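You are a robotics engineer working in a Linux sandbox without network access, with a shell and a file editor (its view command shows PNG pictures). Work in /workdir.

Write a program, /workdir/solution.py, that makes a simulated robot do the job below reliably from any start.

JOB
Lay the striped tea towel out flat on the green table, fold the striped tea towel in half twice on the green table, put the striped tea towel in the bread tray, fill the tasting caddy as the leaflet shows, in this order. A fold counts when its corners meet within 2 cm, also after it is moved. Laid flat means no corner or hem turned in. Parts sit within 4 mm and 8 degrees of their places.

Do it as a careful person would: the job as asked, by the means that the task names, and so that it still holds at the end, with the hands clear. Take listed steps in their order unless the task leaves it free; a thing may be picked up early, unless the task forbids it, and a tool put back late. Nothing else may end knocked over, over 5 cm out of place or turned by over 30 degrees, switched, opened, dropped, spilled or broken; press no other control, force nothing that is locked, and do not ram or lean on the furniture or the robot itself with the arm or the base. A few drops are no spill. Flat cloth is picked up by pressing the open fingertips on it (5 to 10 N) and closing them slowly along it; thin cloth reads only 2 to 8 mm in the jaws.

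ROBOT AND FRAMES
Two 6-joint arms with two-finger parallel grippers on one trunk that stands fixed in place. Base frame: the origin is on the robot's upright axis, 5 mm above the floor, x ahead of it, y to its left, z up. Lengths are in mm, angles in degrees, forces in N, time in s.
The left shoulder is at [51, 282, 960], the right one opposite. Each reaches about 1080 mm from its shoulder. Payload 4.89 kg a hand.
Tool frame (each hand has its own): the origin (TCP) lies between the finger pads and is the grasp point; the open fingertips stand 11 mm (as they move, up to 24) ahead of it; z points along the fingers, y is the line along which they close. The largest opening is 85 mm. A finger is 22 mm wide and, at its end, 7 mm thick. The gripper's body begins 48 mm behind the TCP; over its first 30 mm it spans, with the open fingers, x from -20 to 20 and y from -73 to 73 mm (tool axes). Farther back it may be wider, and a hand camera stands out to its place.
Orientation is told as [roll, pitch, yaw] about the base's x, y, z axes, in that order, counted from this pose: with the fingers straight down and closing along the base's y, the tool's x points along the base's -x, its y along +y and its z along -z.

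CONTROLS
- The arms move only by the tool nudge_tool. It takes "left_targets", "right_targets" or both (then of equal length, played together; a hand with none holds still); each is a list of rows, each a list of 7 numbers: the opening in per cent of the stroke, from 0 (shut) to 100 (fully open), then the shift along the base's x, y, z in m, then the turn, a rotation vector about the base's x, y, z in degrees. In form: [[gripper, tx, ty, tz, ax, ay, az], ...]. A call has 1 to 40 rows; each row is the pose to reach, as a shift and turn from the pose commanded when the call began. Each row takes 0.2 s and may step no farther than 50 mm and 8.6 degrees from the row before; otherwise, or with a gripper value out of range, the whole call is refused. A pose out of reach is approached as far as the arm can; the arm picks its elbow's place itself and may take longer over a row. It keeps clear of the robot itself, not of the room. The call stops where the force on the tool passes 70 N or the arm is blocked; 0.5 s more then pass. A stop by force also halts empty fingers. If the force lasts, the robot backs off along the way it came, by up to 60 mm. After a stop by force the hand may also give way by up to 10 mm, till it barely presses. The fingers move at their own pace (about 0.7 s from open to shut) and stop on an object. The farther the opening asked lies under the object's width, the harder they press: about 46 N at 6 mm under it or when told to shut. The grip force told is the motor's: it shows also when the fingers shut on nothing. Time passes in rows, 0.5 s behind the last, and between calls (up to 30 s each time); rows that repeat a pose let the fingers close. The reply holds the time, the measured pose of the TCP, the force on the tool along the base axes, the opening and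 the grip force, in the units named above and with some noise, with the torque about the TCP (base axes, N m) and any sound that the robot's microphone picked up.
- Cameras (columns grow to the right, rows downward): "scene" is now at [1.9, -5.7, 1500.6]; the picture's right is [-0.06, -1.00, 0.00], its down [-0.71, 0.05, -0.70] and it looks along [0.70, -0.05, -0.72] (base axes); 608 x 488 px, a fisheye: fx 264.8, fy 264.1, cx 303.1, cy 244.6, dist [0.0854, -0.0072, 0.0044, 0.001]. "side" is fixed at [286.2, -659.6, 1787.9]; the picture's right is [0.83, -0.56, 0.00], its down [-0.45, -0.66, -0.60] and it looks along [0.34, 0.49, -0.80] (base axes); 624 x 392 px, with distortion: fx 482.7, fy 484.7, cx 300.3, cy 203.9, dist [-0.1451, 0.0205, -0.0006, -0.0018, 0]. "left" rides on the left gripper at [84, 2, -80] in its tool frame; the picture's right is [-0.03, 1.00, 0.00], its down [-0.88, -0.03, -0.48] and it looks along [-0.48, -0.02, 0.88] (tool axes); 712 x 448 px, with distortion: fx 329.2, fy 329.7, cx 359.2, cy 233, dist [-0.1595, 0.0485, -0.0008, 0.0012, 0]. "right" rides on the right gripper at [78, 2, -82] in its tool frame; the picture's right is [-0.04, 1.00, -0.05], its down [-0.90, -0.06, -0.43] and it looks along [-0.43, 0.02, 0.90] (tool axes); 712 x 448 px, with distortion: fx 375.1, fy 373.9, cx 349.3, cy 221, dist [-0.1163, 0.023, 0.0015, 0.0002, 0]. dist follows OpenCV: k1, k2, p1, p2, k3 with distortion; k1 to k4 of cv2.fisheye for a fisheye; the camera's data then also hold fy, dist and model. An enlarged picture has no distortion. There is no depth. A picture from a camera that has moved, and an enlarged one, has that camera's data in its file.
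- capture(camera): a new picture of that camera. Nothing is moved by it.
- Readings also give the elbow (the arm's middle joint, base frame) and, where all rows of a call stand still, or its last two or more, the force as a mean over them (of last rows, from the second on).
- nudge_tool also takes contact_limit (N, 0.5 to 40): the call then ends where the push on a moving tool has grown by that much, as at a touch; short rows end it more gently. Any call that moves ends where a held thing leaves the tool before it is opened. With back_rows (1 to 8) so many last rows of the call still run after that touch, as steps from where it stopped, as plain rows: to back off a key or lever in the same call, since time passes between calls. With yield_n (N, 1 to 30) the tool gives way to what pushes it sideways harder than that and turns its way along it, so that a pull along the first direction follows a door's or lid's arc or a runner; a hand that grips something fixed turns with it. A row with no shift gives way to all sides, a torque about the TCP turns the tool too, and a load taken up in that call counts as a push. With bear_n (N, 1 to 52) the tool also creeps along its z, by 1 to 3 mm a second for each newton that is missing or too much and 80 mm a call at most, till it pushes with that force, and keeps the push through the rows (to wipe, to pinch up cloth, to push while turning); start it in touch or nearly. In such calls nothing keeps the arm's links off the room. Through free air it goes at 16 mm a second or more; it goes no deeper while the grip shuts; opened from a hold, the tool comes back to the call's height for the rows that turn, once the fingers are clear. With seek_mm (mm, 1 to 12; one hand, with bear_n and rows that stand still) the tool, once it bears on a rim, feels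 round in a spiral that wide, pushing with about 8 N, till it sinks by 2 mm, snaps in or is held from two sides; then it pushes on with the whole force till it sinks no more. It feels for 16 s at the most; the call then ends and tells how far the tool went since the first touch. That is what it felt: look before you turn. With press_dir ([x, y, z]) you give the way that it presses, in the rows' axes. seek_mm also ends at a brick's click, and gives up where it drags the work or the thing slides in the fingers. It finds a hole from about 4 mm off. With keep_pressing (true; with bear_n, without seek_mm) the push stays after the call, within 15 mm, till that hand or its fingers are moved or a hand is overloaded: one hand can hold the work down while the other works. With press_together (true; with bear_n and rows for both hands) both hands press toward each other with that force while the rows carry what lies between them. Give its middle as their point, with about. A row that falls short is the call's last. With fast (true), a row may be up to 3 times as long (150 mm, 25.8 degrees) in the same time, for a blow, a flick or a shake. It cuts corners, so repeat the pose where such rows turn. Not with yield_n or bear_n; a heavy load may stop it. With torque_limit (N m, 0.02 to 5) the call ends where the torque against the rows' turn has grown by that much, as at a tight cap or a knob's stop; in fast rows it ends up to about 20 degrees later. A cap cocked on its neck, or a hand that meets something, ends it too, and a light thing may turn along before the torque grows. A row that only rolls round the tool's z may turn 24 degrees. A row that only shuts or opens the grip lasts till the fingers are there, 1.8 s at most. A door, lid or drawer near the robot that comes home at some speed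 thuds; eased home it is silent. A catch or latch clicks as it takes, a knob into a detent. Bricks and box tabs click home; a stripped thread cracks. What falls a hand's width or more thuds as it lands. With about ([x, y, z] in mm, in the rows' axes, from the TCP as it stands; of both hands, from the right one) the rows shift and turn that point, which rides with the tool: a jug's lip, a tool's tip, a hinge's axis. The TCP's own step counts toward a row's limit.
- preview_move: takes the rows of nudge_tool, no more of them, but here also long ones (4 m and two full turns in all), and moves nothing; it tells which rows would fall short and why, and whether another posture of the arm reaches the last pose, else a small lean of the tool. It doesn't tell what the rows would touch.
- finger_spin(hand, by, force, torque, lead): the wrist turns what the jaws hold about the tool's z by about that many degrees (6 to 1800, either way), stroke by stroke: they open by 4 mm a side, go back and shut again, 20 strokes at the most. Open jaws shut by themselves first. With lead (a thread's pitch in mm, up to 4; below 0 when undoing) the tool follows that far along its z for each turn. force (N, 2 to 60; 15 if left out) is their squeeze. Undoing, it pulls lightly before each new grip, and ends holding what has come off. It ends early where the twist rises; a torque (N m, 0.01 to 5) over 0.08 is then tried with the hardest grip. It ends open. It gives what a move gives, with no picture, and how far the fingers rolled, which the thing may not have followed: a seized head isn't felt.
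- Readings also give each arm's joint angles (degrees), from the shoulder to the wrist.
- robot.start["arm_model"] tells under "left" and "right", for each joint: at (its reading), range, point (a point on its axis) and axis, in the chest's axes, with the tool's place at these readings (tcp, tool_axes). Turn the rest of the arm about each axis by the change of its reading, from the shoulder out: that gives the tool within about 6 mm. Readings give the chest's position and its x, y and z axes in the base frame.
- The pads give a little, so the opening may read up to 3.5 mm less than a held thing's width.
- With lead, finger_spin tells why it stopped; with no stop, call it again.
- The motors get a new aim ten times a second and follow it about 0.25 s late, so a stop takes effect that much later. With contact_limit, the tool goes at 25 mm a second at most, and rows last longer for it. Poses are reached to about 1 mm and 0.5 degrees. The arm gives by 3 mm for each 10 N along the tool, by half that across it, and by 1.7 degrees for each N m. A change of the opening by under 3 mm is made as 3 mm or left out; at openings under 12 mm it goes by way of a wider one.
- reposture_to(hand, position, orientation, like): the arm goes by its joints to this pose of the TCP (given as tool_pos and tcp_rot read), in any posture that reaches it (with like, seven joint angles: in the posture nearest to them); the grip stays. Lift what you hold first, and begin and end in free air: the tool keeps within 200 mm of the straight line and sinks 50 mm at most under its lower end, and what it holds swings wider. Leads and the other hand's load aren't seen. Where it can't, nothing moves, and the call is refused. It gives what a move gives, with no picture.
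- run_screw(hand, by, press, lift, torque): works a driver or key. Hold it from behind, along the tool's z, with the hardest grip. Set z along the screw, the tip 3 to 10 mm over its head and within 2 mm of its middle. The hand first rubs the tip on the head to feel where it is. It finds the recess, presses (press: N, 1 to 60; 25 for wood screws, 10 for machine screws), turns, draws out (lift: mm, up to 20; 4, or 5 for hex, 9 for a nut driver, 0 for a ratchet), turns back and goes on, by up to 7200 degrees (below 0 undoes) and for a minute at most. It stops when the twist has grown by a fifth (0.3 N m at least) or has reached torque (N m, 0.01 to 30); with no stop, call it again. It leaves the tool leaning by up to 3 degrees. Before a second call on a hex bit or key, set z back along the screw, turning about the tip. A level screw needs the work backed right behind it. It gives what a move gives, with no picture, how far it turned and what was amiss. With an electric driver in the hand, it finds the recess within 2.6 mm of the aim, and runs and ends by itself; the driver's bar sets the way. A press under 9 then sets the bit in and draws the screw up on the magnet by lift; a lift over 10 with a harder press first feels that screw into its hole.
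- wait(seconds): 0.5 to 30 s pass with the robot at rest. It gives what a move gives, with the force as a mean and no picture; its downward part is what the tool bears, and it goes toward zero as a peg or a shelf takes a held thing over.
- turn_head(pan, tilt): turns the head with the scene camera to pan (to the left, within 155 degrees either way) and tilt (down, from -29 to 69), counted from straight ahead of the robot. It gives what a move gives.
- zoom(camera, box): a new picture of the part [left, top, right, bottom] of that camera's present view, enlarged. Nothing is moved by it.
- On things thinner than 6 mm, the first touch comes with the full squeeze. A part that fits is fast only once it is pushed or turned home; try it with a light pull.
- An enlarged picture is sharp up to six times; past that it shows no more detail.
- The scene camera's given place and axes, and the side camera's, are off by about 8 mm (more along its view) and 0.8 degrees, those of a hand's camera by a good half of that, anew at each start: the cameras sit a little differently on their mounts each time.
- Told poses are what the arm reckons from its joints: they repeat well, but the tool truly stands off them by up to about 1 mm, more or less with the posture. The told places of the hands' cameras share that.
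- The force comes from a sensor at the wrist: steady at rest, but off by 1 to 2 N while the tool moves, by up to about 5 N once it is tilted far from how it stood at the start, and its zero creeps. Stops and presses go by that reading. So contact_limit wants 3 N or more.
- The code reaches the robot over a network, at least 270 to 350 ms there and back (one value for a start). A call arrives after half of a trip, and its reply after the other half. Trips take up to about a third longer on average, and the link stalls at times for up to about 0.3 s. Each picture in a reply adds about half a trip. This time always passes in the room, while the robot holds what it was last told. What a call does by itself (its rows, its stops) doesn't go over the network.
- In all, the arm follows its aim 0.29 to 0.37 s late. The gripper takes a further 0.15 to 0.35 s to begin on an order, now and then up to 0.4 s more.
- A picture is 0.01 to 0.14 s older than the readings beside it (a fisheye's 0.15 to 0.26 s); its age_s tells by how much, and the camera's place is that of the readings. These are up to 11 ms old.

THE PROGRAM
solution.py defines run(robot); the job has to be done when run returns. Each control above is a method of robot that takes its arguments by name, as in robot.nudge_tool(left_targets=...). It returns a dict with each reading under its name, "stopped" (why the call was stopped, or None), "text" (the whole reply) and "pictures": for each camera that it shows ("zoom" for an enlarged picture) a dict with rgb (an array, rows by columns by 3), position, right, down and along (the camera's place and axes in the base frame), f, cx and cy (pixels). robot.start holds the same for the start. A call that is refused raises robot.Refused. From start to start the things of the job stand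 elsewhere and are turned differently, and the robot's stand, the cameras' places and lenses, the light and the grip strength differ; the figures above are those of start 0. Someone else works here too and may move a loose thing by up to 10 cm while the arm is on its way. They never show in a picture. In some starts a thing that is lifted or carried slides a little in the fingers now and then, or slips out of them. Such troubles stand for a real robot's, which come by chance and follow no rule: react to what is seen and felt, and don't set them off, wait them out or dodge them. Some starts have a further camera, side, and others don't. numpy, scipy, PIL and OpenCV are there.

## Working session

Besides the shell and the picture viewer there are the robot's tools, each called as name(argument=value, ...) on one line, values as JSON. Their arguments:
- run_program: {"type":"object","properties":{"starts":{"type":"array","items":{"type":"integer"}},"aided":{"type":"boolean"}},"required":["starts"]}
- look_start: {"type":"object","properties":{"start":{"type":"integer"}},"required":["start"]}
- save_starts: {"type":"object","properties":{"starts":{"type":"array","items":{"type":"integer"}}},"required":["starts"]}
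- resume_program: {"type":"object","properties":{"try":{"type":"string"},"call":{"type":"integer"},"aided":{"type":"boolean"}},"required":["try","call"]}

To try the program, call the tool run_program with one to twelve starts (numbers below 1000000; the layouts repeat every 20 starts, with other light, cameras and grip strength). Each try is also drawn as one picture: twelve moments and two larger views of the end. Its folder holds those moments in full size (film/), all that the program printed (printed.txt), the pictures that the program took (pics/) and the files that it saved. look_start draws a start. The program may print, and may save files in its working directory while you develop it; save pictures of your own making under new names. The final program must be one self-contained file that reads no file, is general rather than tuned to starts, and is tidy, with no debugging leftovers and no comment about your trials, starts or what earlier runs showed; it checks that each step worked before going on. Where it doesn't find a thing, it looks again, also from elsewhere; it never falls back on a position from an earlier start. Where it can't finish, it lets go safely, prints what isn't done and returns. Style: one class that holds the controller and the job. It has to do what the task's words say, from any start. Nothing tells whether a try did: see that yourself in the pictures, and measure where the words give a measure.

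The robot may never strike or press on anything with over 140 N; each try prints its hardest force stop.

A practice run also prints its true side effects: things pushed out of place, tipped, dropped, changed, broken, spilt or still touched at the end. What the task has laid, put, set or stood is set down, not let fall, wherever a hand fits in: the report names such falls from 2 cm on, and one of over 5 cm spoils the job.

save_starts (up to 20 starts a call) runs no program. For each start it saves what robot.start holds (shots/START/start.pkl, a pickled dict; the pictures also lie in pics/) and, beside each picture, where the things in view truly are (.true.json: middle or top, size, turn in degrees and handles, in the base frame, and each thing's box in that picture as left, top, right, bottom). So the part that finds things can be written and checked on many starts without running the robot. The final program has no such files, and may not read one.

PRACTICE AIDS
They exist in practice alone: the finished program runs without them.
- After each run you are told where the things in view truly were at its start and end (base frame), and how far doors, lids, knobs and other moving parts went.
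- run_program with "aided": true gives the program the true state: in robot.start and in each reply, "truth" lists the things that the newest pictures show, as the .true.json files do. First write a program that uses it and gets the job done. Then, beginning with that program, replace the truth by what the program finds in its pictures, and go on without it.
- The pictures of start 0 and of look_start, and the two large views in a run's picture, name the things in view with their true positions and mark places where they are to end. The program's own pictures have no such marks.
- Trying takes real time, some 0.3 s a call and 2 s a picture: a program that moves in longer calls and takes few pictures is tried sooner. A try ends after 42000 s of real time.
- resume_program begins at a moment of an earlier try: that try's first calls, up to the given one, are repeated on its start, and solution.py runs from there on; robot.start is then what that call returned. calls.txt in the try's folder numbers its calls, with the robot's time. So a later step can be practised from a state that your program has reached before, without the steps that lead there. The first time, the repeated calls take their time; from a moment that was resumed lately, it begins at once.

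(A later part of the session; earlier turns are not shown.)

```bash
cd /workdir && cat src/r_towel.py
```

```text
    # ------------------------------------------------------------ making room

    def lane(self):
        """How far to the left the caddy ends, and the tray begins and ends."""
        left = self.on_table(self.cells)[..., 1]
        return left[self.under_caddy()].max(), left[self.covers(*self.tray)].min(), left[self.covers(*self.tray)].max()

    def plan_bed(self):
        """Choose the strip of table between tray and caddy on which the towel is to lie: its middle and depth."""
        caddy, tray, _ = self.lane()
        self.bed = max((tray + caddy) / 2, min(tray - TOWEL_WIDTH / 2 - 30, caddy + TOWEL_WIDTH / 2 + 90))
        depth, left = np.moveaxis(self.on_table(self.cells), -1, 0)
        strip = (abs(left - self.bed) < TOWEL_WIDTH / 2 + 10) & (depth > 100)
        self.bed_depth = depth[strip & ((self.leaflet > 0) | ~self.top)].min()

    def shift_tray(self):
        """Where the bed is too narrow, draw the tray a little to the left by its rim; tell whether that was done."""
        caddy, tray, end = self.lane()
        shift = min(TOWEL_WIDTH + 80 - (tray - caddy), self.breadth / 2 + 5 - end, self.tray_leeway)
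        if shift < 10:
            return False
        middle, angle, *sides = self.tray
        way, axes = heading(self.ahead + 90), attitude(self.ahead)
        rim = middle + way / np.max(2 * abs(placed(way, 0.0, -angle)) / sides)
        self.swing("left", self.fingertips(rim - 55 * way, 130, axes, 0.0), settle=1)
        if not self.things_moved([self.look("left")]):
            self.tray_leeway -= shift
            if self.move({"left": [self.fingertips(rim - 55 * way, height, axes, 0.0) for height in (45, 16)]}):
                self.move({"left": [self.fingertips(rim + (shift - back) * way, 16, axes, 0.0) for back in (24, 24, 34)]},
                          speed=50)
        return True

    def clear_bed(self, towel):
        """Set aside the parts that stand where the towel is to be spread; tell whether there were any."""
        heap = np.zeros(self.top.shape)
        heap[self.cell_of(cloth_points(towel, 12))] = 45
        left = self.on_table(self.cells)[..., 1]
        usable = (shrink(self.top, 36 / CELL) & (left < self.bed)
                  & (np.linalg.norm(self.cells - self.arm["right"]["base"][:2], axis=-1) < 900))
        moved = False
        for part in sorted(self.parts, key=lambda p: abs(self.on_table(p["place"])[1] - self.bed)):
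            aside = abs(left - self.bed) - TOWEL_WIDTH / 2 - (95 if part["kind"] == "pot" else 70)
            room = self.room_map(np.maximum(self.relief([p for p in self.parts if p is not part]), heap))[0]
            merit = np.where(usable & (room > 34), np.minimum(room, 48) - 0.01 * room + np.minimum(aside, 15), -1e3)
            goal = np.unravel_index(merit.argmax(), merit.shape)
            now = aside[self.cell_of(part["place"])]
            if now < 0 and merit[goal] > -500 and aside[goal] > now + 14:
                moved = True
                if not self.carry_part(part, self.cells[goal], extra=heap):
                    break
        return moved

    def make_room(self):
        """Move aside what leaves the towel too little room, and look at the things again after that."""
        for _ in range(6):
            self.plan_bed()
            if not (self.shift_tray() or self.clear_bed(self.read_towel(self.bed_views()))):
                return
            self.see_things()

    # ------------------------------------------------------------ seeing the towel

    def bed_views(self, depth=210.0):
        """Look down on the bed from both its sides."""
        middle = self.spot(depth, self.bed)
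        self.travel({hand: (*self.vantage(hand, middle, self.ahead - SIDE[hand] * 90, 390, 0, 26)[:2], 14.0)
                     for hand in HANDS}, settle=2)
        return [self.look(hand) for hand in HANDS]

    def read_towel(self, views):
        """The towel as 1 mm maps of its cloth, its stripes and their parallax, and the tips of its outline."""
        low = self.spot(240, self.bed) - 330
        points = grid(low, low + 659.5)
        bare, covered = self.bare_cells(views, points, NAP)
        free = (self.top & ~grow(self.relief(self.parts) > 0, 1))[self.cell_of(points)]
        images, seen = zip(*(sample(view, at(points, self.floor + NAP)) for view in views))
        reds = [is_red(shades(image) - view["table"]) for image, view in zip(images, views)]
        red = np.average(reds, axis=0, weights=np.array(seen) + 1e-3)
        pieces = blobs(grow(shrink(covered & ~bare & free, 3), 3), 3000)
        mask = max(pieces, key=lambda piece: red[piece].sum(), default=red < 0)
        mask = ndimage.binary_fill_holes(mask | stripe_hull(mask, red > 0.6, self.on_table(points)[..., 0]))
        red = (red * mask).astype(np.float32)
        return {"low": low, "mask": mask, "red": red, "parallax": (reds[0] ^ reds[-1]) & mask, "views": views,
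                "tips": read_tips(mask, red, low) if pieces else []}

    def see_towel(self, depth=210.0):
        """Look at the towel with both hands, and make room again if things have been moved."""
        views = self.bed_views(depth)
        if self.things_moved(views):
            self.see_things()
            self.make_room()
            views = self.bed_views(depth)
        for elsewhere in (100.0, 320.0, None):
            towel = self.read_towel(views)
            if towel["red"].sum() > 1000:
                return towel
            if elsewhere is None:
                raise Trouble("the towel was not found")
            views = self.bed_views(elsewhere)

    def corners_of(self, towel):
        """The corners of the towel's outline: near left, near right, far right, far left."""
        corners = towel["low"] + quadrangle(towel["mask"])
        return np.array(sorted(corners, key=lambda p: (bearing(p - corners.mean(axis=0)) - self.ahead - 90) % 360))

    # ------------------------------------------------------------ laying the towel flat

    def abreast(self, hand, depth, height, span, lean=(0.0, 0.0)):
        """The hold of one of two hands that are side by side over the bed; they lean ahead and toward each other."""
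        return np.array([*self.spot(depth, self.bed + SIDE[hand] * span / 2), height, self.ahead + self.facing[hand],
                         *placed([lean[0], -SIDE[hand] * lean[1]], 0.0, self.ahead)])

    def draw(self, *stages, **options):
        """Lead the hands that hold the cloth through stages, as abreast takes them; tell whether they kept it."""
        hands = self.holders()
        if hands:
            self.lead({hand: [self.abreast(hand, *stage) for stage in stages] for hand in hands}, **options)
        return bool(hands) and self.holders() == hands

    def lift_abreast(self, keeper):
        """Lift the towel and bring the hands side by side; the one that kept its hold turns along with the cloth."""
        self.facing[keeper] = SIDE[keeper] * 100
        tracks = {hand: [raised(self.hold(hand), max(120 - self.hold(hand)[2], 0))] for hand in HANDS}
        middle, line = (tracks["left"][0] + tracks["right"][0])[:2] / 2, (tracks["left"][0] - tracks["right"][0])[:2]
        for share, hand in itertools.product(np.linspace(0.25, 1, 4), HANDS):
            span = min(np.linalg.norm(line), WIDEST) - 25
            hold = tracks[hand][0] + share * (self.abreast(hand, 70, HIGH, span, (0, 40)) - tracks[hand][0])
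            hold[:2] = (middle + share * (self.spot(70, self.bed) - middle)
                        + SIDE[hand] * span / 2 * heading(bearing(line) + share * wrap(self.ahead + 90 - bearing(line))))
            tracks[hand].append(hold)
        self.lead(tracks, speed=180, settle=2)

    def stretch(self):
        """Draw the hands apart until the cloth is taut, though not along a whole diagonal; tell their distance."""
        if len(self.holders()) < 2 or not self.draw((70, HIGH, WIDEST, (0, 40)), speed=15, contact_limit=3.5):
            return 0.0
        span = dist(*(self.hold(hand)[:2] for hand in HANDS)) - 8
        self.debug("taut", span, [self.gap(hand) for hand in HANDS])
        return span

    def pull_over_edge(self, span, depth, height):
        """Let the towel hang before the table and draw it on over the edge, which smooths it, up to a depth."""
        return (self.draw(*[(*stage, span, (0, 40)) for stage in ((70, HIGH), (-70, HIGH - 30), (-60, 150))], speed=160)
                and self.draw((30, 110, min(span, 370), (0, 35)), (depth - 30, 70, min(span, 330), (0, 30)),
                              (depth, height, min(span, 300), (0, 25)), speed=120))

    def trail(self, hand):
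        """Let the towel hang from one hand and lower it away from the robot, so that its lowest corner trails."""
        self.facing[hand] = -SIDE[hand] * 90
        self.lead({hand: [raised(self.hold(hand), 200) + [*80 * heading(self.ahead), 0, 0, 0, 0]]}, speed=150)
        return (self.draw((100, 520, 0), (20, 520, -70), speed=160, settle=4) and self.debug("hang") is None
                and self.draw((340, 170, 240, (0, 25)), speed=120))

    def lay_out(self, left, right):
        """Take the near hem by its faces, turn the towel over and draw it on over the table's edge.

        The edge scrapes open the corners that are turned under.
        """
        along, width = unit(left - right), dist(left, right)
        self.rub({hand: [corner - 65 * across(along) - SIDE[hand] * 45 * along,
                         self.spot(65 - OVERHANG + 2, self.bed + SIDE[hand] * (width / 2 - 45))]
                  for hand, corner in zip(HANDS, (left, right))})
        self.debug("over")
        span = max(width - 80, 190)
        up, down = ([(depth, height, span, (lean, 0)) for depth, height, lean in stages] for stages in (
            [(60, 70, 45), (130, 290, 25), (70, HIGH, 0)],
            [(-70, HIGH - 30, 0), (-50, 90, 0), (40, 45, -16), (290, 35, -35), (300, 8, -35)]))
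        if not self.take_overhang({hand: self.bed + SIDE[hand] * span / 2 for hand in HANDS}):
            self.let_go(HANDS)
        elif self.draw(*up, speed=130, settle=3) and self.debug("hang") is None and self.draw(*down, speed=130, settle=1):
            self.let_go(HANDS, 22.0)
        self.put_down()

    def haul_in(self, towel):
        """Draw the towel by its far end onto the table if it hangs over the edge; tell how it lies then."""
        depth, left = self.on_table(cloth_points(towel)).T
        far = np.percentile(depth, 99)
        shift = min(min(self.bed_depth - 2, TOWEL_LENGTH + 20) - far, 140)
        row = left[abs(depth - far + 70) < 10]
        if depth.min() > 3 or shift < 12 or len(row) < 20 * 170:
            return towel
        self.rub({hand: [self.spot(far - 70 + way, row.mean() + SIDE[hand] * 72) for way in (0, shift)] for hand in HANDS})
        return self.see_towel()

    def near_hem(self, towel):
        """The left and the right corner of a short hem that lies open toward the robot, or None."""
        depth = self.on_table(grid(towel["low"], towel["low"] + 659.5))[..., 0]
        end = towel["mask"] & (depth < depth[towel["mask"]].min(initial=999) + 150)
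        if end.sum() < 20000:
            return None
        left, right = self.corners_of({**towel, "mask": blobs(end)[0]})[:2]
        along, inward = unit(right - left), across(unit(right - left))
        outside, inside = (along_line(towel, "mask", left + way * inward, right + way * inward)[1].mean() for way in (-14, 14))
        red = along_line(towel, "red", left + 30 * inward - 8 * along, right + 30 * inward + 8 * along)[1]
        stripes = ndimage.label(ndimage.uniform_filter1d(red, 5) > 0.3)[1]
        self.debug("hem?", dist(left, right), inward @ heading(self.ahead), outside, inside, stripes)
        is_open = (0.8 < dist(left, right) / TOWEL_WIDTH < 1.15 and inward @ heading(self.ahead) > 0.8
                   and outside < 0.08 and inside > 0.75 and 5 <= stripes <= 7)
        return (left, right) if is_open else None

    def tip_slide(self, hand, tip, overhang):
        """The slide that brings a tip over the table's edge, and where along that; None if the hand has no room."""
        spot = tip["point"] + (overhang + 19) * heading(tip["inward"])
        spin = np.clip(wrap(self.ahead - tip["inward"]), -50, 50)
        yaw = self.ahead - SIDE[hand] * 90 - spin
        left = np.clip(self.on_table(spot)[1], self.bed - 110, self.bed + 110)
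        goal = self.spot(-overhang, left) + (overhang + 19) * heading(tip["inward"] + spin)
        other = self.balls(OTHER[hand], *self.aim[OTHER[hand]], 0.0)
        poses = [self.fingertips(spot, height, attitude(yaw + turned), 24.0) for height in (2, 130) for turned in (0, spin)]
        if (self.slack(hand, *poses[0][:2]) < 8
                or self.clearance(self.room_map(self.relief(self.parts)), self.balls(hand, *poses[0])) < 2
                or self.holders() and min(ball_gap(self.balls(hand, *pose), other) for pose in poses) < 12):
            return None
        return (spot, yaw, goal, spin, 24.0), left

    def take_tip(self, choices, overhang):
        """Grip, at the table's edge, the first tip of some (hand, tip) that its hand can get at; tell that hand.

        The hand's camera is put on the side of the short hem, so that the wrist can follow that hem later.
        """
        for hand, tip in choices:
            plan = self.tip_slide(hand, tip, overhang)
            if plan:
                if not self.holders():
                    self.travel({OTHER[hand]: self.rest(OTHER[hand])})
                facing = np.copysign(90, wrap(tip["inward"] - tip["short"]))
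                return hand if self.slide(hand, *plan[0]) and self.take_overhang({hand: plan[1]}, facing) else None
        return None

    def fetch_corner(self, hand, beside):
        """Let the free hand take the clearest corner, by choice the one beside the held one; tell whether it has.

        It takes none where a whole hem lies open.
        """
        held = self.hold(OTHER[hand])[:2]

        def merit(tip):
            if not beside:
                return tip["likeness"] - self.on_table(tip["point"])[0] / 250
            return (tip["likeness"] + 0.2 * unit(held - tip["point"]) @ heading(tip["short"])
                    - min(abs(dist(held, tip["point"]) - 245), 90) / 600)

        for overhang in (TIP_OVERHANG, TIP_OVERHANG + 8, TIP_OVERHANG + 20):
            over = self.vantage(hand, self.spot(110, self.bed + SIDE[hand] * 30), self.ahead, 390, 0, 10)
            self.travel({hand: (*over[:2], 24.0)}, settle=2)
            towel = self.read_towel([self.look(hand)])
            tips = [tip for tip in sorted(towel["tips"], key=merit, reverse=True)
                    if (held - tip["point"]) @ heading(self.ahead) > 100 and abs(wrap(tip["inward"] - self.ahead)) < 75]
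            if not tips or not self.holders() or self.near_hem(towel):
                return False
            if self.take_tip([(hand, tip) for tip in tips], overhang):
                return True
        return False

    def put_down(self):
        """Lower whatever cloth is held onto the bed and let it go."""
        hands = self.holders()
        if any(self.hold(hand)[2] > 30 or self.on_table(self.hold(hand))[0] < 0 for hand in hands):
            if len(hands) == 1:
                self.travel({OTHER[hands[0]]: self.rest(OTHER[hands[0]])})
            span = min(dist(*(self.hold(hand)[:2] for hand in HANDS)), 200) * (len(hands) - 1)
            self.draw((80, HIGH, span), (300, 20, span), speed=150)
        if hands:
            self.let_go(hands)

    def unfurl(self, towel, overhang):
        """Work from any tip to the corners of a short hem, and lay the towel down with the other one in front.

        Hung from one hand, the towel's lowest point is a corner. Spread between two hands, further
        corners hang free. The hand with the fewer layers in it keeps its hold.
        """
        tips = sorted(towel["tips"], key=lambda tip: abs(wrap(tip["inward"] - self.ahead)) / 150 - tip["likeness"])
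        first = self.take_tip([(HANDS[int(self.on_table(tip["point"])[1] < self.bed)], tip) for tip in tips], overhang)
        if first and self.trail(first):
            free = OTHER[first]
            for turns in range(6):
                if not self.fetch_corner(free, turns > 0) or len(self.holders()) < 2:
                    break
                self.lift_abreast(OTHER[free])
                span = self.stretch()
                depth, height = (300, 60) if span > TOWEL_WIDTH else (min(self.bed_depth - 35, TOWEL_LENGTH - 10), 15)
                if not span or not self.pull_over_edge(span, depth, height):
                    break
                if self.gap(free) < self.gap(OTHER[free]) + 0.6:
                    free = OTHER[free]
                if span > TOWEL_WIDTH:
                    self.lead({free: [self.abreast(free, 320, 20, 160, (0, 25))]}, speed=100)
                self.let_go([free])
        self.put_down()

    def square(self, towel):
        """Centre the spread towel on the bed and tug it along its shorter diagonal until it is smooth and square."""
        for attempt in range(4):
            corners = self.corners_of(towel)
            off, middle, length = skew(corners), corners.mean(axis=0), side_lengths(corners)[0].mean()
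            if attempt and abs(off) < 0.8:
                break
            goal = self.spot(min(length / 2 + 20, self.bed_depth - length / 2 - 8), self.bed)
            spin = wrap(self.ahead - bearing(corners[2:].mean(axis=0) - middle) + off / 2)
            ends = corners[[3, 1] if off < 0 else [0, 2]] - middle
            stretch = min((5 if attempt else 12) + 4 * abs(off), 32)
            self.rub({hand: [middle + end - 70 * unit(end),
                             *(placed(end + (way - 70) * unit(end), goal, spin) for way in (0, stretch / 2))]
                      for hand, end in zip(HANDS, ends)})
            towel = self.see_towel()
        return towel

    def is_spread(self, towel, leeway):
        """Whether the towel lies lengthways, smooth and with all of its size."""
        lengths, widths = side_lengths(self.corners_of(towel))
        bump = cv2.blur(towel["parallax"].astype(np.float32), (15, 95)).max()
        self.debug("spread?", lengths, widths, skew(self.corners_of(towel)), bump, leeway)
        return (min(lengths) > (1 - 0.07 * leeway) * TOWEL_LENGTH and min(widths) > (1 - 0.08 * leeway) * TOWEL_WIDTH
                and abs(sum(lengths) / sum(widths) - TOWEL_SHAPE) < 0.075 * leeway and bump < 0.45 * leeway)

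    def corner_fault(self, towel, corner, hem, side):
        """How far a corner is cut off by a flap or curled up, as 1 where that begins to matter."""
        strip = grid((-30, 5), (30, 45)) @ [hem, side] + corner
        free = (self.top & ~grow(self.relief(self.parts) > 0, 1))[self.cell_of(strip)]
        reach = np.array([np.cumprod((free & ~bare)[:, ::-1], axis=1).sum(axis=1) * covered.all(axis=1)
                          for bare, covered in (self.bare_cells([view], strip, NAP) for view in towel["views"])])
        parallax = np.percentile(np.ptp(reach, axis=0) * (reach.min(axis=0) > 5), 85)
        missing = np.linalg.norm(cloth_points(towel) - corner, axis=1).min()
        angle = min((tip["angle"] for tip in towel["tips"] if dist(tip["point"], corner) < 40), default=180)
        self.debug("corner", missing, angle, parallax)
        return max((missing + 0.4 * (angle - 95)) / 20, parallax / 16.5)

    def open_corners(self, towel, corners):
        """Stroke those of some (corner, hem, side) outward that do not lie flat; tell how the towel lies then."""
        faulty = [corner for corner in corners if self.corner_fault(towel, *corner) > 1]
        for corner in faulty:
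            self.sweep(*corner)
        return self.see_towel() if faulty else towel

    def lay_flat(self):
        """Spread the towel on the bed and tell how it lies. Curled corners lie flattest with the curl downward."""
        turns = vain = 0
        for attempt in range(16):
            towel = self.draw_clear(self.haul_in(self.see_towel()))
            if self.is_spread(towel, 1.6):
                towel = self.square(towel)
                towel = self.open_corners(towel, with_hems(self.corners_of(towel)))
                leeway, vain = 1 + 0.1 * max(turns - 2, 0), 0
                faults = [self.corner_fault(towel, *corner) for corner in with_hems(self.corners_of(towel))]
                if self.is_spread(towel, leeway) and max(faults) < leeway:
                    return towel
                turns += 1
            elif self.near_hem(towel):
                left, right = self.near_hem(towel)
                corners = np.array([left, right, right + across(right - left), left + across(right - left)])
                towel = self.open_corners(towel, with_hems(corners)[:2])
            hem = self.near_hem(towel)
            if hem and vain < 2:
                self.lay_out(*hem)
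                vain += 1
            else:
                self.unfurl(towel, TIP_OVERHANG + 8 * (attempt % 3))
                vain = 0
        raise Trouble("the towel does not lie flat")

    def debug(self, *a):
        pass

    def draw_clear(self, towel):
        """Slide the spread towel to the bed's middle if it touches the caddy or a part; tell how it lies then."""
        points = cloth_points(towel)
        things = grow((self.relief(self.parts, tray=False) > 0) & (self.leaflet == 0), 3)
        if not things[self.cell_of(points)].any() or not self.near_hem(towel):
            return towel
        depth, left = self.on_table(points.mean(axis=0))
        self.slide_towel(self.spot(depth, left + 70), self.ahead, self.spot(depth, max(self.bed, left + 20) + 70), 0)
        return self.see_towel()
```

```bash
cd /workdir && cat src/d_towel.py src/c_things.py
```

```text
# ---------------------------------------------------------------- the towel in pictures

TOWEL_LENGTH, TOWEL_WIDTH = 415.0, 285.0
TOWEL_SHAPE = 1.405  # length by width of its outline, at any size
STRIPE_PITCH, STRIPE_WIDTH = 47.5, 13.0
NAP = 5.0         # height of the cloth's face over the table
PINCH = 40.0      # opening from which the fingers gather cloth
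HIGH = 450.0      # height at which the towel hangs free from two hands
WIDEST = 405.0    # span that leaves a diagonal just slack
OVERHANG = 26.0   # how far a hem is slid over the table's edge to be gripped
TIP_OVERHANG = 35.0  # the same for a corner
EDGE_LEAN = 48.0  # lean of the hand that grips it there
PRESS = {"bear_n": 10, "press_dir": [0, 0, -1]}


def tips(mask):
    """The convex points of an outline in a 1 mm map, as (point, bearing into the cloth, angle)."""
    line = ndimage.gaussian_filter1d(outline(mask), 1.5, axis=0, mode="wrap")
    back, on = (np.roll(line, shift, axis=0) - line for shift in (20, -20))
    first, second = (np.degrees(np.arctan2(v[:, 1], v[:, 0])) for v in (back, on))
    angle = (second - first) % 360
    peaks = np.flatnonzero((angle == ndimage.minimum_filter1d(angle, 25, mode="wrap")) & (angle < 168))
    return [(line[k], first[k] + angle[k] / 2, angle[k]) for k in peaks]


def match_corner(cloth, red, point, inward):
    """How well a tip looks like a true corner, with stripes along one hem, and the bearing of its short hem."""
    along, over = np.meshgrid(np.arange(-10.0, 38, 4), np.arange(-11.0, 58, 2))
    inside = (along > 0) & (over > 0)
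    nearness = np.exp(-np.hypot(along, over) / 45)
    apexes = point + grid((-4, -4), (5, 5), 2).reshape(-1, 2)
    matches = []
    for red_hem, side, swing in itertools.product((True, False), (1, -1), range(-24, 25, 6)):
        stripe = inside & ((over if red_hem else -over) % STRIPE_PITCH < STRIPE_WIDTH)
        long, short = inward + swing - side * 45, inward + swing + side * 45
        spots = apexes[:, None] + (along[..., None] * heading(long) + over[..., None] * heading(short)).reshape(-1, 2)
        has_cloth, has_red = (cv2.remap(image, spots.astype(np.float32), None, cv2.INTER_LINEAR) for image in (cloth, red))
        likeness = 1.0
        for region, seen in ((along < 0, 1 - has_cloth), (over < 0, 1 - has_cloth), (stripe, has_red),
                             (inside & ~stripe, has_cloth * (1 - has_red))):
            weights = (region * nearness).ravel()
            likeness = likeness * (seen @ weights) / weights.sum()
        matches.append((float(likeness.max()), short))
    return max(matches)


def quadrangle(mask):
    """The corners of the four straight lines that an outline follows best."""
    line = outline(mask)
    corners = cv2.boxPoints(cv2.minAreaRect(line)).astype(float)
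    for _ in range(2):
        sides = []
        for a, b in zip(corners, np.roll(corners, -1, axis=0)):
            along, off = placed(line - a, 0.0, -bearing(b - a)).T
            near = line[(abs(along / dist(a, b) - 0.5) < 0.45) & (abs(off) < 40)]
            sides.append(cv2.fitLine(near if len(near) > 5 else np.float32([a, b]), cv2.DIST_L1, 0, 0.01, 0.001)[:, 0])
        normals = [np.array([across(side[:2]) for side in pair]) for pair in zip(np.roll(sides, 1, axis=0), sides)]
        corners = np.array([np.linalg.lstsq(n, [n[0] @ a[2:], n[1] @ b[2:]], rcond=None)[0]
                            for n, a, b in zip(normals, np.roll(sides, 1, axis=0), sides)], float)
    return corners


def hem_point(towel, inside, direction):
    """Where a straight way from a point inside leaves the cloth."""
    line, cloth = along_line(towel, "mask", inside, inside + 300 * direction)
    return line[np.argmax(cloth < 0.5)]


def skew(corners):
    """By how much a quadrangle is out of square; below 0 where the diagonal from corner 1 to 3 is the shorter."""
    a, b, c, d = corners
    return wrap(bearing(c + d - a - b) + 90 - bearing(a + d - b - c), 180)


def read_tips(mask, red, low):
    """The tips of the towel's outline, each with the bearings of the cloth behind it and of its short hem."""
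    cloth, found = np.argwhere(mask)[:, ::-1], []
    for point, inward, angle in tips(mask):
        likeness, short = match_corner(mask.astype(np.float32), red, point, inward)
        behind = cloth[np.linalg.norm(cloth - point, axis=1) < 55].mean(axis=0)
        found.append({"point": low + point, "inward": bearing(behind - point), "angle": angle,
                      "likeness": likeness, "short": short})
    return found


def stripe_hull(mask, red, depth):
    """The cloth before the table's edge, which is told from the floor by its stripes only."""
    stripes = ndimage.binary_propagation(red & mask & (depth < 30), mask=red & (depth < 30))
    hull = np.zeros(mask.shape, np.uint8)
    if (stripes & (depth < 0)).any():
        cv2.fillConvexPoly(hull, cv2.convexHull(np.int32(np.argwhere(stripes)[:, ::-1])), 1)
    return (hull > 0) & (depth < 5)


def cloth_points(towel, margin=0):
    """The points of the table that the towel covers, so far inside its outline."""
    return towel["low"] + np.argwhere(shrink(towel["mask"], margin))[:, ::-1]


def along_line(towel, layer, start, end):
    """The points of a line, and what one of the towel's maps holds there."""
    line = np.linspace(start, end, int(dist(start, end)) + 2)
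    return line, cv2.remap(towel[layer].astype(np.float32), np.float32([line - towel["low"]]), None, cv2.INTER_LINEAR)[0]


def side_lengths(corners):
    """The lengths of a quadrangle's left and right side, and of its near and far side."""
    a, b, c, d = corners
    return np.array([[dist(a, d), dist(b, c)], [dist(a, b), dist(d, c)]])


def with_hems(corners):
    """A quadrangle's corners, each with the directions of its short and its long hem."""
    return [(corner, unit(corners[k ^ 1] - corner), unit(corners[3 - k] - corner)) for k, corner in enumerate(corners)]


# ---------------------------------------------------------------- things on the table

JARS = ("red", "orange", "purple")
PART_RADIUS, POT_BORE = 17.4, 14.3
PART_HEIGHT = {"pot": 47.9, "red": 42.4, "orange": 42.4, "purple": 42.4}
TRAY_HEIGHT, TRAY_FLOOR = 30.0, 5.0
SOCKET_PITCH, SOCKET_RADIUS, SOCKET_HEIGHT, SOCKET_FLOOR = 55.6, 24.5, 21.9, 11.0
CADDY_CLARITY = 0.6
LABELS = np.array([(column * SOCKET_PITCH, -58.5) for column in (-1, 0, 1)])
SOCKETS = SOCKET_PITCH * np.array([(column, row) for row in (0.5, -0.5) for column in (-1, 0, 1)])


def disc(radius):
    return cv2.getStructuringElement(cv2.MORPH_ELLIPSE, (2 * int(radius) + 1,) * 2)


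def grow(mask, radius):
    return cv2.dilate(mask.astype(np.uint8), disc(radius)) > 0


def shrink(mask, radius):
    return cv2.erode(mask.astype(np.uint8), disc(radius)) > 0


def blobs(mask, least=1):
    """The connected parts of a mask, largest first."""
    labels, _ = ndimage.label(mask)
    sizes = np.bincount(labels.ravel())[1:]
    return [labels == k + 1 for k in np.argsort(-sizes) if sizes[k] >= least]


def outline(mask):
    contours, _ = cv2.findContours(mask.astype(np.uint8), cv2.RETR_EXTERNAL, cv2.CHAIN_APPROX_NONE)
    return max(contours, key=len)[:, 0].astype(np.float32)


def ring(count):
    return heading(np.arange(count) * 360.0 / count).T


def placed(points, middle, angle):
    """Points of a thing's own frame in the base frame."""
    return np.asarray(points, float) @ np.array([heading(angle), heading(angle + 90)]) + middle


def shades(rgb):
    """Log lightness (of green), redness and blueness."""
    log = np.log(np.asarray(rgb, np.float32) + 8)
    return np.stack([log[..., 1], log[..., 0] - log[..., 1], log[..., 2] - log[..., 1]], axis=-1)


def table_shade(rgb):
    """The shade of the table among some pixels: the least red one that is common."""
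    shade = shades(rgb).reshape(-1, 3)
    shade = shade[abs(shade[:, 1] - np.percentile(shade[:, 1], 15)) <= 0.07]
    return np.median(shade, axis=0)


def is_table(tint):
    """Which pixels show the table top, lit or in shadow; a tint is a shade less the table's."""
    return (tint[..., 1] < 0.1) & (tint[..., 2] < 0.15) & (tint[..., 0] > -1.5)


def colour_name(tint):
    """The kind of part whose top has this tint; the caddy's wood is darker in red than the lids."""
    angle, strength = hue(tint)
    glow = tint[0] + tint[1]
    if strength < 0.2:
        return "pot" if tint[1] > 0.08 else None
    if 36 < angle < 110:
        return "purple"
    if -30 < angle < 36 and (strength > 1.1 or strength > 0.5 and glow > 0.05):
        return "red"
    return "orange" if -100 < angle <= -30 and glow > (0.1 if strength > 1.25 else 0.27) else None


def find_parts(view, floor, low, high, scale=1.0):
    """Jars and pots by their round tops, as (kind, place, clarity)."""
    height = floor + 45 * scale
    image, seen = sample(view, at(grid(low, high), height))
    log = cv2.GaussianBlur(np.log(image.astype(np.float32) + 20), (0, 0), 0.7)
    slope_y, slope_x = np.gradient(log, axis=(0, 1))
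    radii = PART_RADIUS * scale * np.array([0.84, 0.92, 1.0, 1.08])
    votes = np.zeros((len(radii), *seen.shape), np.float32)
    for x, y in ring(24)[:12].astype(np.float32):
        radial, sideways = (abs(slope_x * a + slope_y * b).max(axis=-1) for a, b in ((x, y), (-y, x)))
        edge = cv2.dilate(np.clip((radial - 2 * sideways) / 0.03, 0, 1), disc(1))
        for vote, radius in zip(votes, radii):
            for sign in (1, -1):
                vote += np.roll(edge, (round(sign * radius * y), round(sign * radius * x)), (0, 1)) / 24
    votes = cv2.GaussianBlur(votes.max(axis=0), (0, 0), 0.8) * shrink(seen, 20)
    tint = shades(image) - view["table"]
    parts = []
    for row, column in np.argwhere((votes > 0.7) & (votes == cv2.dilate(votes, np.ones((25, 25))))):
        spots = np.array([column, row]) + np.arange(1, 20 * scale)[:, None, None] * ring(24)
        patch = cv2.remap(tint, spots.astype(np.float32), None, cv2.INTER_LINEAR)
        middle = np.median(patch[:14], axis=(0, 1))
        kind = colour_name(middle)
        even = np.mean(abs(patch[:14, :, 1:] - middle[1:]).max(axis=-1) < (0.15 if kind == "pot" else 0.45))
        hollow = np.mean(patch[13:, :, 0].max(axis=0) > patch[10:14, :, 0].min(axis=0) + 0.12)
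        if kind and even > 0.85 and (kind != "pot" or hollow > 0.7 and patch[13:, :, 0].max(axis=0).min() > -0.3):
            place = on_plane(view, project(view, at(low + np.array([column, row]), height)),
                             floor + PART_HEIGHT[kind] * scale)[0]
            parts.append((kind, place, float(votes[row, column])))
    return parts


def fit_circles(view, circles, start, steps):
    """Fit parameters so that circles follow edges; circles(p) gives middles, radius, height and the edge's sign."""
    image = cv2.GaussianBlur(np.log(view["rgb"].astype(np.float32) + 20), (0, 0), 1.0)
    spokes = ring(48)

    def weakness(p, width):
        middles, radius, height, sign = circles(p)
        (inner, seen), (outer, also) = (sample(view, at(middles[:, None] + (radius + d) * spokes, height), image)
                                        for d in (-width, width))
        step = sign * (inner - outer).mean(axis=-1) if sign else abs(inner - outer).max(axis=-1)
        return -np.mean(np.arcsinh(step / 0.15) * seen * also)

    best = np.array(start, float)
    for width in (2.5, 1.2, 0.6):
        simplex = np.vstack([best, best + np.diag(steps) * width])
        best = optimize.minimize(weakness, best, (width,), "Nelder-Mead",
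                                 options={"initial_simplex": simplex, "xatol": 0.02, "fatol": 1e-3}).x
    return best, -weakness(best, 1.2)


def hue(tint):
    """Hue angle (red near 0, blue above, yellow below) and strength of colour."""
    red, blue = tint[..., 1] - 0.22, tint[..., 2] - 0.05
    return np.degrees(np.arctan2(blue, red)), np.hypot(red, blue)


def is_wood(tint):
    """Warm colours of any kind: wood is told from stripes and lids by its breadth."""
    angle, strength = hue(tint)
    return (strength > 0.17) & (tint[..., 1] > 0.25) & (angle < 75) & (angle > -100)


def is_red(tint):
    angle, strength = hue(tint)
    return (strength > 0.4) & (abs(angle) < 33)


def find_caddies(view, floor, low, high):
    """Middle, direction of the rows and scale of whatever looks like the caddy's sockets, the clearest first."""
    image, seen = sample(view, at(grid(low, high, 2), floor + 12))
    tint = shades(image) - view["table"]
    wood = ndimage.binary_fill_holes(shrink(grow(is_wood(tint) & seen, 1), 1))
    fits = []
    for piece in blobs(grow(shrink(wood, 15), 15), 2500):
        middle, sides, angle = cv2.minAreaRect(outline(piece) * 2)
        angle, scale = angle + 90 * (sides[1] > sides[0]), max(sides) / 174
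        covered = max(128 * scale - min(sides), 6) * heading(angle + 90)
        if max(sides) < 225:
            fits.append(max((fit_caddy(view, floor, [*(low + middle + share * covered), angle, scale])
                             for share in (0, 0.5, -0.5)), key=lambda fit: fit[1]))
    return [fit for fit, clarity in sorted(fits, key=lambda f: -f[1]) if clarity > CADDY_CLARITY]


def centre_part(view, part, floor, scale):
    """The exact place of a part, from the rim of its top; None if that does not show near its place."""
    radius, sign = (POT_BORE, -1) if part["kind"] == "pot" else (PART_RADIUS, 0)
    height = floor + part["foot"] + PART_HEIGHT[part["kind"]] * scale
    for start in part["place"] + np.vstack([(0, 0), 3.5 * ring(4)]):
        place, clarity = fit_circles(view, lambda p: (p[None], radius * scale, height, sign), start, [1.0, 1.0])
        if clarity > 1.4 and dist(place, part["place"]) < 8:
            return place
    return None


def find_tray(view, floor, low, high):
    """Middle, direction of the long side, length and width of the tray, or None."""
    image, seen = sample(view, at(grid(low, high, 2), floor + TRAY_HEIGHT))
    for piece in blobs(grow(shrink(is_wood(shades(image) - view["table"]) & seen, 12), 12), 8000):
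        middle, sides, angle = cv2.minAreaRect(outline(piece) * 2)
        whole = seen[grow(piece, 2) & ~piece].mean() > 0.85 and 4 * piece.sum() > 0.7 * np.prod(sides)
        if whole and 150 < min(sides) < 260 and 215 < max(sides) < 330:
            return low + middle, wrap(angle + 90 * (sides[1] > sides[0]), 180), max(sides), min(sides)
    return None


def fit_caddy(view, floor, start):
    """Fit the rims of the caddy's sockets to a view, beginning with a guess; tell the fit and its clarity."""
    return fit_circles(view, lambda p: (placed(SOCKETS * p[3], p[:2], p[2]), SOCKET_RADIUS * p[3],
                                        floor + SOCKET_HEIGHT * p[3], 1), start, [1.5, 1.5, 1, 0.01])


def read_labels(view, floor, caddy):
    """The caddy, turned so that its second row is the labelled one, and the kind of part for each socket."""
    def label_shades(fit):
        spots = LABELS[:, None] + grid((-12, -1.5), (13, 2), 1.5).reshape(-1, 2)
        image, _ = sample(view, at(placed(spots * fit[3], fit[:2], fit[2]), floor + SOCKET_FLOOR * fit[3]))
        return np.median(shades(image), axis=1)

    caddy = max((caddy, caddy + [0, 0, 180, 0]), key=lambda fit: label_shades(fit).std(axis=0).prod())
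    light, red, blue = label_shades(caddy).T
    order = max(itertools.permutations(JARS), key=lambda o: light[o.index("orange")] + (blue - red)[o.index("purple")])
    return caddy, ["pot"] * 3 + list(order)
```

```bash
cd /workdir && cat src/n_survey.py; cat folds.py story.py
```

```text
    # ------------------------------------------------------------ the table

    def tinted(self, view):
        """Add the table's shade, as this picture renders it, to a view."""
        image, seen = sample(view, at(self.cells[::3, ::3], self.floor))
        seen &= self.top[::3, ::3] & (image.max(axis=-1) > 45)
        return {**view, "table": table_shade(image[seen] if seen.sum() > 20 else view["rgb"])}

    def find_table(self, view):
        """The green top as a mask over the map's cells, and its near edge, from a view of all of it."""
        image, seen = sample(view, at(self.cells, self.floor))
        image = cv2.GaussianBlur(image, (0, 0), 1.5)
        shade = shades(image)
        seen = shrink(seen, 4) & (shade[..., 2] < np.median(shade[seen][:, 2]) + 0.05)
        tint = shade - table_shade(image[seen])
        pieces = blobs(shrink(seen & (np.hypot(tint[..., 1], tint[..., 2]) < 0.065) & (tint[..., 0] > -0.35), 3), 9000)
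        if not pieces:
            return False
        box = cv2.boxPoints(cv2.minAreaRect(np.vstack([outline(grow(piece, 3)) for piece in pieces])))
        self.top = cv2.fillConvexPoly(np.zeros(seen.shape, np.uint8), box.astype(np.int32), 1) > 0
        corners = self.cells[0, 0] + CELL * box
        right, left = sorted(sorted(corners, key=lambda p: p[0])[:2], key=lambda p: p[1])
        self.edge, self.ahead, self.breadth = (left + right) / 2, bearing(left - right) - 90, dist(left, right)
        return self.breadth > 500

    def spot(self, depth, left):
        """The point that lies so far behind the table's near edge and to the left of its middle."""
        return placed([depth, left], self.edge, self.ahead)

    def on_table(self, points):
        """The inverse of spot."""
        return placed(np.asarray(points)[..., :2] - self.edge, 0.0, -self.ahead)

    def cell_of(self, points):
        """Index of the map's cells at some points."""
        index = np.rint((np.asarray(points)[..., :2] - self.cells[0, 0]) / CELL).astype(int)
        index = np.clip(index, 0, np.array(self.top.shape[::-1]) - 1)
        return index[..., 1], index[..., 0]

    def vantage(self, hand, target, yaw, height, back=0.0, off=12.0):
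        """A waypoint whose camera, at a height, sees a target so many degrees off the vertical."""
        while True:
            axes = attitude(yaw, -back, yaw)
            camera = at(target - height * np.tan(np.radians(off)) * heading(yaw), self.floor + height)
            position = camera - axes @ self.arm[hand]["camera"] + 12 * UP
            if self.slack(hand, position, axes) > 8:
                return position, axes, 85.0
            if abs(wrap(yaw - self.outward(hand, target))) < 50 and back > -20:
                back, off = back - 3, off + 2
            else:
                target = target - 10 * heading(self.outward(hand, target))

    def survey(self):
        """Find the table, calibrate the hands' cameras over it and map what stands on it."""
        self.travel({hand: self.rest(hand) for hand in HANDS})
        for pan, tilt in ((0, 42), (8, 36), (-8, 48)):
            self.robot.turn_head(pan=pan, tilt=tilt)
            if self.find_table(self.look("scene", at([(520, 700), (520, -640), (1300, 0)], self.floor))):
                break
        else:
            raise Trouble("the green table was not found")
        side = self.breadth / 2
        tour = [((200, 150, 0, 400, 5), (200, 150 - side, 0, 400, 5)),
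                ((270, 60, -90, 380, 5), (270, 100 - side, 90, 360, 0)),
                ((300, 180, -45, 300, -10), (130, 160 - side, 20, 300, 0)),
                ((280, side - 190, 70, 400, 5), (280, 170 - side, -80, 360, 0)),
                ((370, 170, 0, 340, 8), (390, 160 - side, 0, 320, 8)),
                ((270, side - 180, -90, 400, 8), (270, 260 - side, 80, 360, 5))]
        shots, stances = [], []
        for stop in tour:
            self.travel({hand: self.vantage(hand, self.spot(depth, left), self.ahead + yaw, height, back)
                         for hand, (depth, left, yaw, height, back) in zip(HANDS, stop)}, settle=2)
            shots += [(hand, self.robot.capture(camera=hand)["pictures"][hand]) for hand in HANDS]
            stances += [self.stance()] * 2
        mounts, marks = calibrate(shots, self.floor)
        if len(marks) < 50:
            raise Trouble("the cameras show too little to be calibrated")
        self.mount.update(mounts)
        self.floor = np.percentile(marks[:, 2], 4) - 0.5
        self.map_table([self.tinted(self.unmasked(*shot, stance)) for shot, stance in zip(shots, stances)])

    def bare_cells(self, views, points, height=0.0):
        """Where any of the views sees the bare table, and where any of them sees at all."""
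        bare, covered = np.zeros((2, *points.shape[:2]), bool)
        for view in views:
            image, seen = sample(view, at(points, self.floor + height), cv2.GaussianBlur(view["rgb"], (0, 0), 0.7))
            bare |= seen & is_table(shades(image) - view["table"])
            covered |= seen
        return bare, covered

    def map_table(self, views):
        """Fix the table's edges, the leaflet, the tray, the caddy and the parts from calibrated views."""
        over = [view for view in views if self.on_table(view["origin"])[0] > 70]
        bare = blobs(grow(shrink(self.bare_cells(over, self.cells)[0] & grow(self.top, 25), 3), 3))[0]
        depth, left = self.on_table(self.cells[bare]).T
        strips = np.arange(left.min() + 30, left.max() - 30, 20)
        front = [self.spot(depth[abs(left - s) < 10].min(), s) for s in strips]
        dx, dy, *point = cv2.fitLine(np.float32(front), cv2.DIST_L1, 0, 0.01, 0.001)[:, 0].astype(float)
        self.edge, self.ahead = np.array(point), wrap(bearing([dx, dy]) - 90, 180)
        depth, left = self.on_table(self.cells[bare]).T
        far, (right_end, left_end) = np.percentile(depth, 99.8), np.percentile(left, [0.2, 99.8])
        self.edge, self.breadth = self.spot(0, (left_end + right_end) / 2), left_end - right_end
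        depth, left = np.moveaxis(self.on_table(self.cells), -1, 0)
        self.top = (depth > 0) & (depth < far) & (abs(left) < self.breadth / 2)
        self.map_leaflet(self.top & ~self.bare_cells(views, self.cells)[0], depth > far - 60)
        self.touch_table(bare)
        if not self.note_things(views):
            self.see_things()

    def caddies(self, views, low, high):
        """Where some views show the caddy, leaving out its pictures on the leaflet."""
        return [fit for view in views for fit in find_caddies(view, self.floor, low, high)
                if self.top[self.cell_of(fit[:2])] and not self.leaflet[self.cell_of(fit[:2])]]

    def note_things(self, views):
        """Note where the views show the caddy, the tray and the parts; tell whether all of them are known."""
        low, high = self.cells[self.top].min(axis=0) - 60, self.cells[self.top].max(axis=0) + 60
        caddies = self.caddies(views, low, high)
        trays = [t for t in (find_tray(view, self.floor, low, high) for view in views) if t is not None]
        if not caddies or not trays:
            return False
        if self.caddy is None:
            self.scale = float(np.median([caddy[3] for caddy in caddies]))
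        self.caddy = min(caddies, key=lambda c: sum(dist(c[:2], other[:2]) for other in caddies))
        self.tray = min(trays, key=lambda t: sum(dist(t[0], other[0]) for other in trays))
        self.note_parts(views, low, high)
        return len(self.parts) == len(SOCKETS)

    def see_things(self):
        """Look at both ends of the table, from as many sides as it takes to find all the things again."""
        views, side = [], self.breadth / 2
        for depth, yaw, height in ((260, 85, 400), (230, 0, 400), (370, 60, 360), (130, 30, 360), (280, -80, 360)):
            self.travel({hand: self.vantage(hand, self.spot(depth, SIDE[hand] * (side - 150)),
                                            self.ahead - SIDE[hand] * yaw, height, 8, 10) for hand in HANDS}, settle=2)
            views += [self.look(hand) for hand in HANDS]
            if len(views) > 2 and self.note_things(views):
                return
        if self.caddy is None:
            raise Trouble("the caddy or the tray was not found")

    def things_moved(self, views):
        """Whether the views show bare table where the tray, the caddy or a part is thought to stand."""
        bare = self.bare_cells(views, self.cells)[0]
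        return (any(bare[shrink(ground, 3)].mean() > 0.04 for ground in (self.covers(*self.tray), self.under_caddy()))
                or any(self.is_gone(part, views) for part in self.parts))

    def is_gone(self, part, views):
        """Whether the views show the table where a part's foot and its top should be."""
        return all(self.bare_cells(views, part["place"] + radius * self.scale * ring(24)[None], height)[0].mean() > 0.8
                   for radius, height in ((9, 0.0), (15.5, PART_HEIGHT[part["kind"]] * self.scale)))

    def map_leaflet(self, taken, rear):
        """The height of the leaflet, which leans back from its foot at the rear of the table."""
        self.leaflet = np.zeros(taken.shape)
        for piece in blobs(shrink(taken | ~self.top, 16) & self.top, 1500):
            if (piece & rear).sum() > 1000:
                depth, left = self.on_table(self.cells[grow(piece, 16) & self.top]).T
                strips = np.arange(left.min() + 40, left.max() - 40, 10)
                foot = np.float32([(s, depth[abs(left - s) < 5].min()) for s in strips])
                dx, dy, x, y = cv2.fitLine(foot, cv2.DIST_L1, 0, 0.01, 0.001)[:, 0]
                span = left.min() - 15, left.max() + 15
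                depth, left = np.moveaxis(self.on_table(self.cells), -1, 0)
                behind = depth - y - (left - x) * dy / dx
                self.leaflet = np.clip(12 + 2.2 * behind, 0, 320) * (behind > 0) * (left > span[0]) * (left < span[1])
                return

    def touch_table(self, bare):
        """Feel the table's height with shut fingers, at a bare place."""
        room = ndimage.distance_transform_edt(bare & self.top)
        room[np.linalg.norm(self.cells - self.arm["left"]["base"][:2], axis=-1) > 860] = 0
        place = self.cells[np.unravel_index(room.argmax(), room.shape)]
        self.travel({"left": self.fingertips(place, 12, attitude(), 0.0), "right": self.rest("right")}, settle=2)
        idle = self.force("left")[2]
        if not self.move({"left": [self.fingertips(place, -10, attitude(), 0.0)]}, speed=8, contact_limit=4):
            self.floor = self.pose("left")[0][2] - tip_reach(0) + 0.05 * (self.force("left")[2] - idle)
        self.travel({"left": self.rest("left")})

    def sightings(self, views, low, high):
        """The parts that some views show standing on the green table or in the caddy, the clearest first."""
        groups, feet = [], SOCKET_FLOOR * self.scale * self.under_caddy()
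        for view in views:
            for kind, place, clarity in find_parts(view, self.floor, low, high, self.scale):
                if self.top[self.cell_of(place)] and not self.leaflet[self.cell_of(place)]:
                    sight = view["origin"] - at(place, self.floor + PART_HEIGHT[kind] * self.scale)
                    place = place + feet[self.cell_of(place)] * sight[:2] / sight[2]
                    group = next((g for g in groups if g[0][0] == kind and dist(g[0][1], place) < 8), None)
                    if group is None:
                        groups.append([(kind, place, clarity)])
                    else:
                        group.append((kind, place, clarity))
        parts = []
        for group in sorted(groups, key=lambda g: -sum(clarity ** 6 for _, _, clarity in g)):
            place = np.median([place for _, place, _ in group], axis=0)
            if max(clarity for _, _, clarity in group) > 0.8 and all(dist(place, p["place"]) > 33 for p in parts):
                parts.append({"kind": group[0][0], "place": place, "foot": feet[self.cell_of(place)]})
        return parts

    def note_parts(self, views, low, high):
        """Bring the list of parts up to date with what the views show."""
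        seen = self.sightings(views, low, high)
        for old in self.parts:
            if not self.is_gone(old, views) and all(dist(old["place"], part["place"]) > 30 for part in seen):
                seen.append(old)
        self.parts = [part for kind in PART_HEIGHT
                      for part in [p for p in seen if p["kind"] == kind][:3 if kind == "pot" else 1]]

    def covers(self, middle, angle, length, width):
        """The map's cells under a rectangle."""
        return np.all(abs(placed(self.cells - middle, 0.0, -angle)) < [length / 2, width / 2], axis=-1)

    def relief(self, parts, tray=True):
        """Heights of what stands on the table; the neighbouring tables count as full."""
        depth, left = np.moveaxis(self.on_table(self.cells), -1, 0)
        beside = abs(left) - self.breadth / 2
        heights = np.maximum(self.leaflet, (beside > 15) * np.where(depth > 190, 170.0, 33.0 * (depth > 0)))
        if tray:
            heights[self.covers(*self.tray)] = TRAY_HEIGHT + 4
            heights[shrink(self.covers(*self.tray), 13 / CELL)] = TRAY_FLOOR
        heights[self.under_caddy()] = 25
        for part in parts:
            heights[np.linalg.norm(self.cells - part["place"], axis=-1) < 18.5 * self.scale] = 54 + part["foot"]
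        return heights

    def room_map(self, heights):
        """For each of the LEVELS, the distance from each cell to anything that reaches above that level."""
        return np.array([CELL * cv2.distanceTransform((heights <= level).astype(np.uint8), cv2.DIST_L2, 5)
                         .clip(0, 400) for level in LEVELS])

    def clearance(self, room, balls):
        """The least sideways distance from some balls to what stands around them."""
        bottom = balls[:, 2] - 0.75 * balls[:, 3] - self.floor
        level = np.clip(np.searchsorted(LEVELS, bottom) - 1, 0, len(LEVELS) - 1)
        return float((room[(level, *self.cell_of(balls))] - balls[:, 3]).min())

    def under_caddy(self):
        return self.covers(self.caddy[:2], self.caddy[2], 177 * self.scale, 130 * self.scale)
import sys,glob,numpy as np,itertools
for d in sorted(sum((glob.glob('runs/'+a+'*') for a in sys.argv[1:]),[])):
    out=[];tc=None;pin=''
    for l in open(d+'/log.txt'):
        if ' TRUE ' in l: C=np.array(eval(l.split('TRUE')[1].split('open')[0])); o=l.split('open')[1].split()[0]
        if l.startswith('TC top'): tc=l[7:].strip()
        if l.startswith('DBG pinched'): pin=l[12:].strip(); before=o
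        if l.startswith(('DBG folded','DBG tray','END')):
            D=lambda a,b:round(np.linalg.norm(C[a]-C[b]))
            out.append(f"{l.split()[1]} {before+' '+pin if 'fold' in l else ''} open {o} 03:{D(0,3)} 12:{D(1,2)} 01:{D(0,1)} 23:{D(2,3)} 02:{D(0,2)} 13:{D(1,3)} {l[11:].split(']')[0] if 'fold' in l else ''}")
    print(d[5:]); print('  '+'\n  '.join(out))
#!/usr/bin/env python3
import sys,glob,re
for d in sorted(glob.glob('runs/'+sys.argv[1]+'*')):
    out=[]
    for l in open(d+'/log.txt'):
        if l.startswith('STATE see'): out.append('['+l.split()[1][3:]+']')
        elif l.startswith('DBG') and l.split()[1] not in sys.argv[2:]:
            if l.split()[1]!='spread?' or float(re.findall(r'-?\d+\.?\d*',l)[0])>330 and float(re.findall(r'-?\d+\.?\d*',l)[2])>230: out.append(l.split()[1]+':'+'/'.join(x if abs(float(x))<10 else str(round(float(x))) for x in re.findall(r'-?\d+\.?\d*',l)[:3 if 'taut' in l else 8]))
        elif l.startswith('>>') and l.split()[1] not in('plan_carry','spot_part','survey','is_spread'):
            r=l.rsplit('= ',1)[1].split()[0]
            if (r!='True' or l.split()[1] in('trail','shift_tray','put_in_tray')) and (l.split()[1],r)!=('shift_tray','False'): out.append(l.split()[1]+{'None':'','True':'','False':'=F'}.get(r,'='+r.split('.')[0]))
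        elif 'TXT' in l and 'TXT stops so far' not in l: out.append(l.split()[0]+' '+l.split('TXT')[1][:70])
        elif 'STOP' in l and 'contact_limit' not in l: out.append(l.split()[0]+' '+l.split('STOP')[1].strip()[:60])
        if l.startswith('#'): last=l.split()[3]
    s=' '.join(out); s=re.sub(r'(\[\d+\] )+(\[\d+\])',r'\2',s)
    print(d[5:],last,s,'\n')
```

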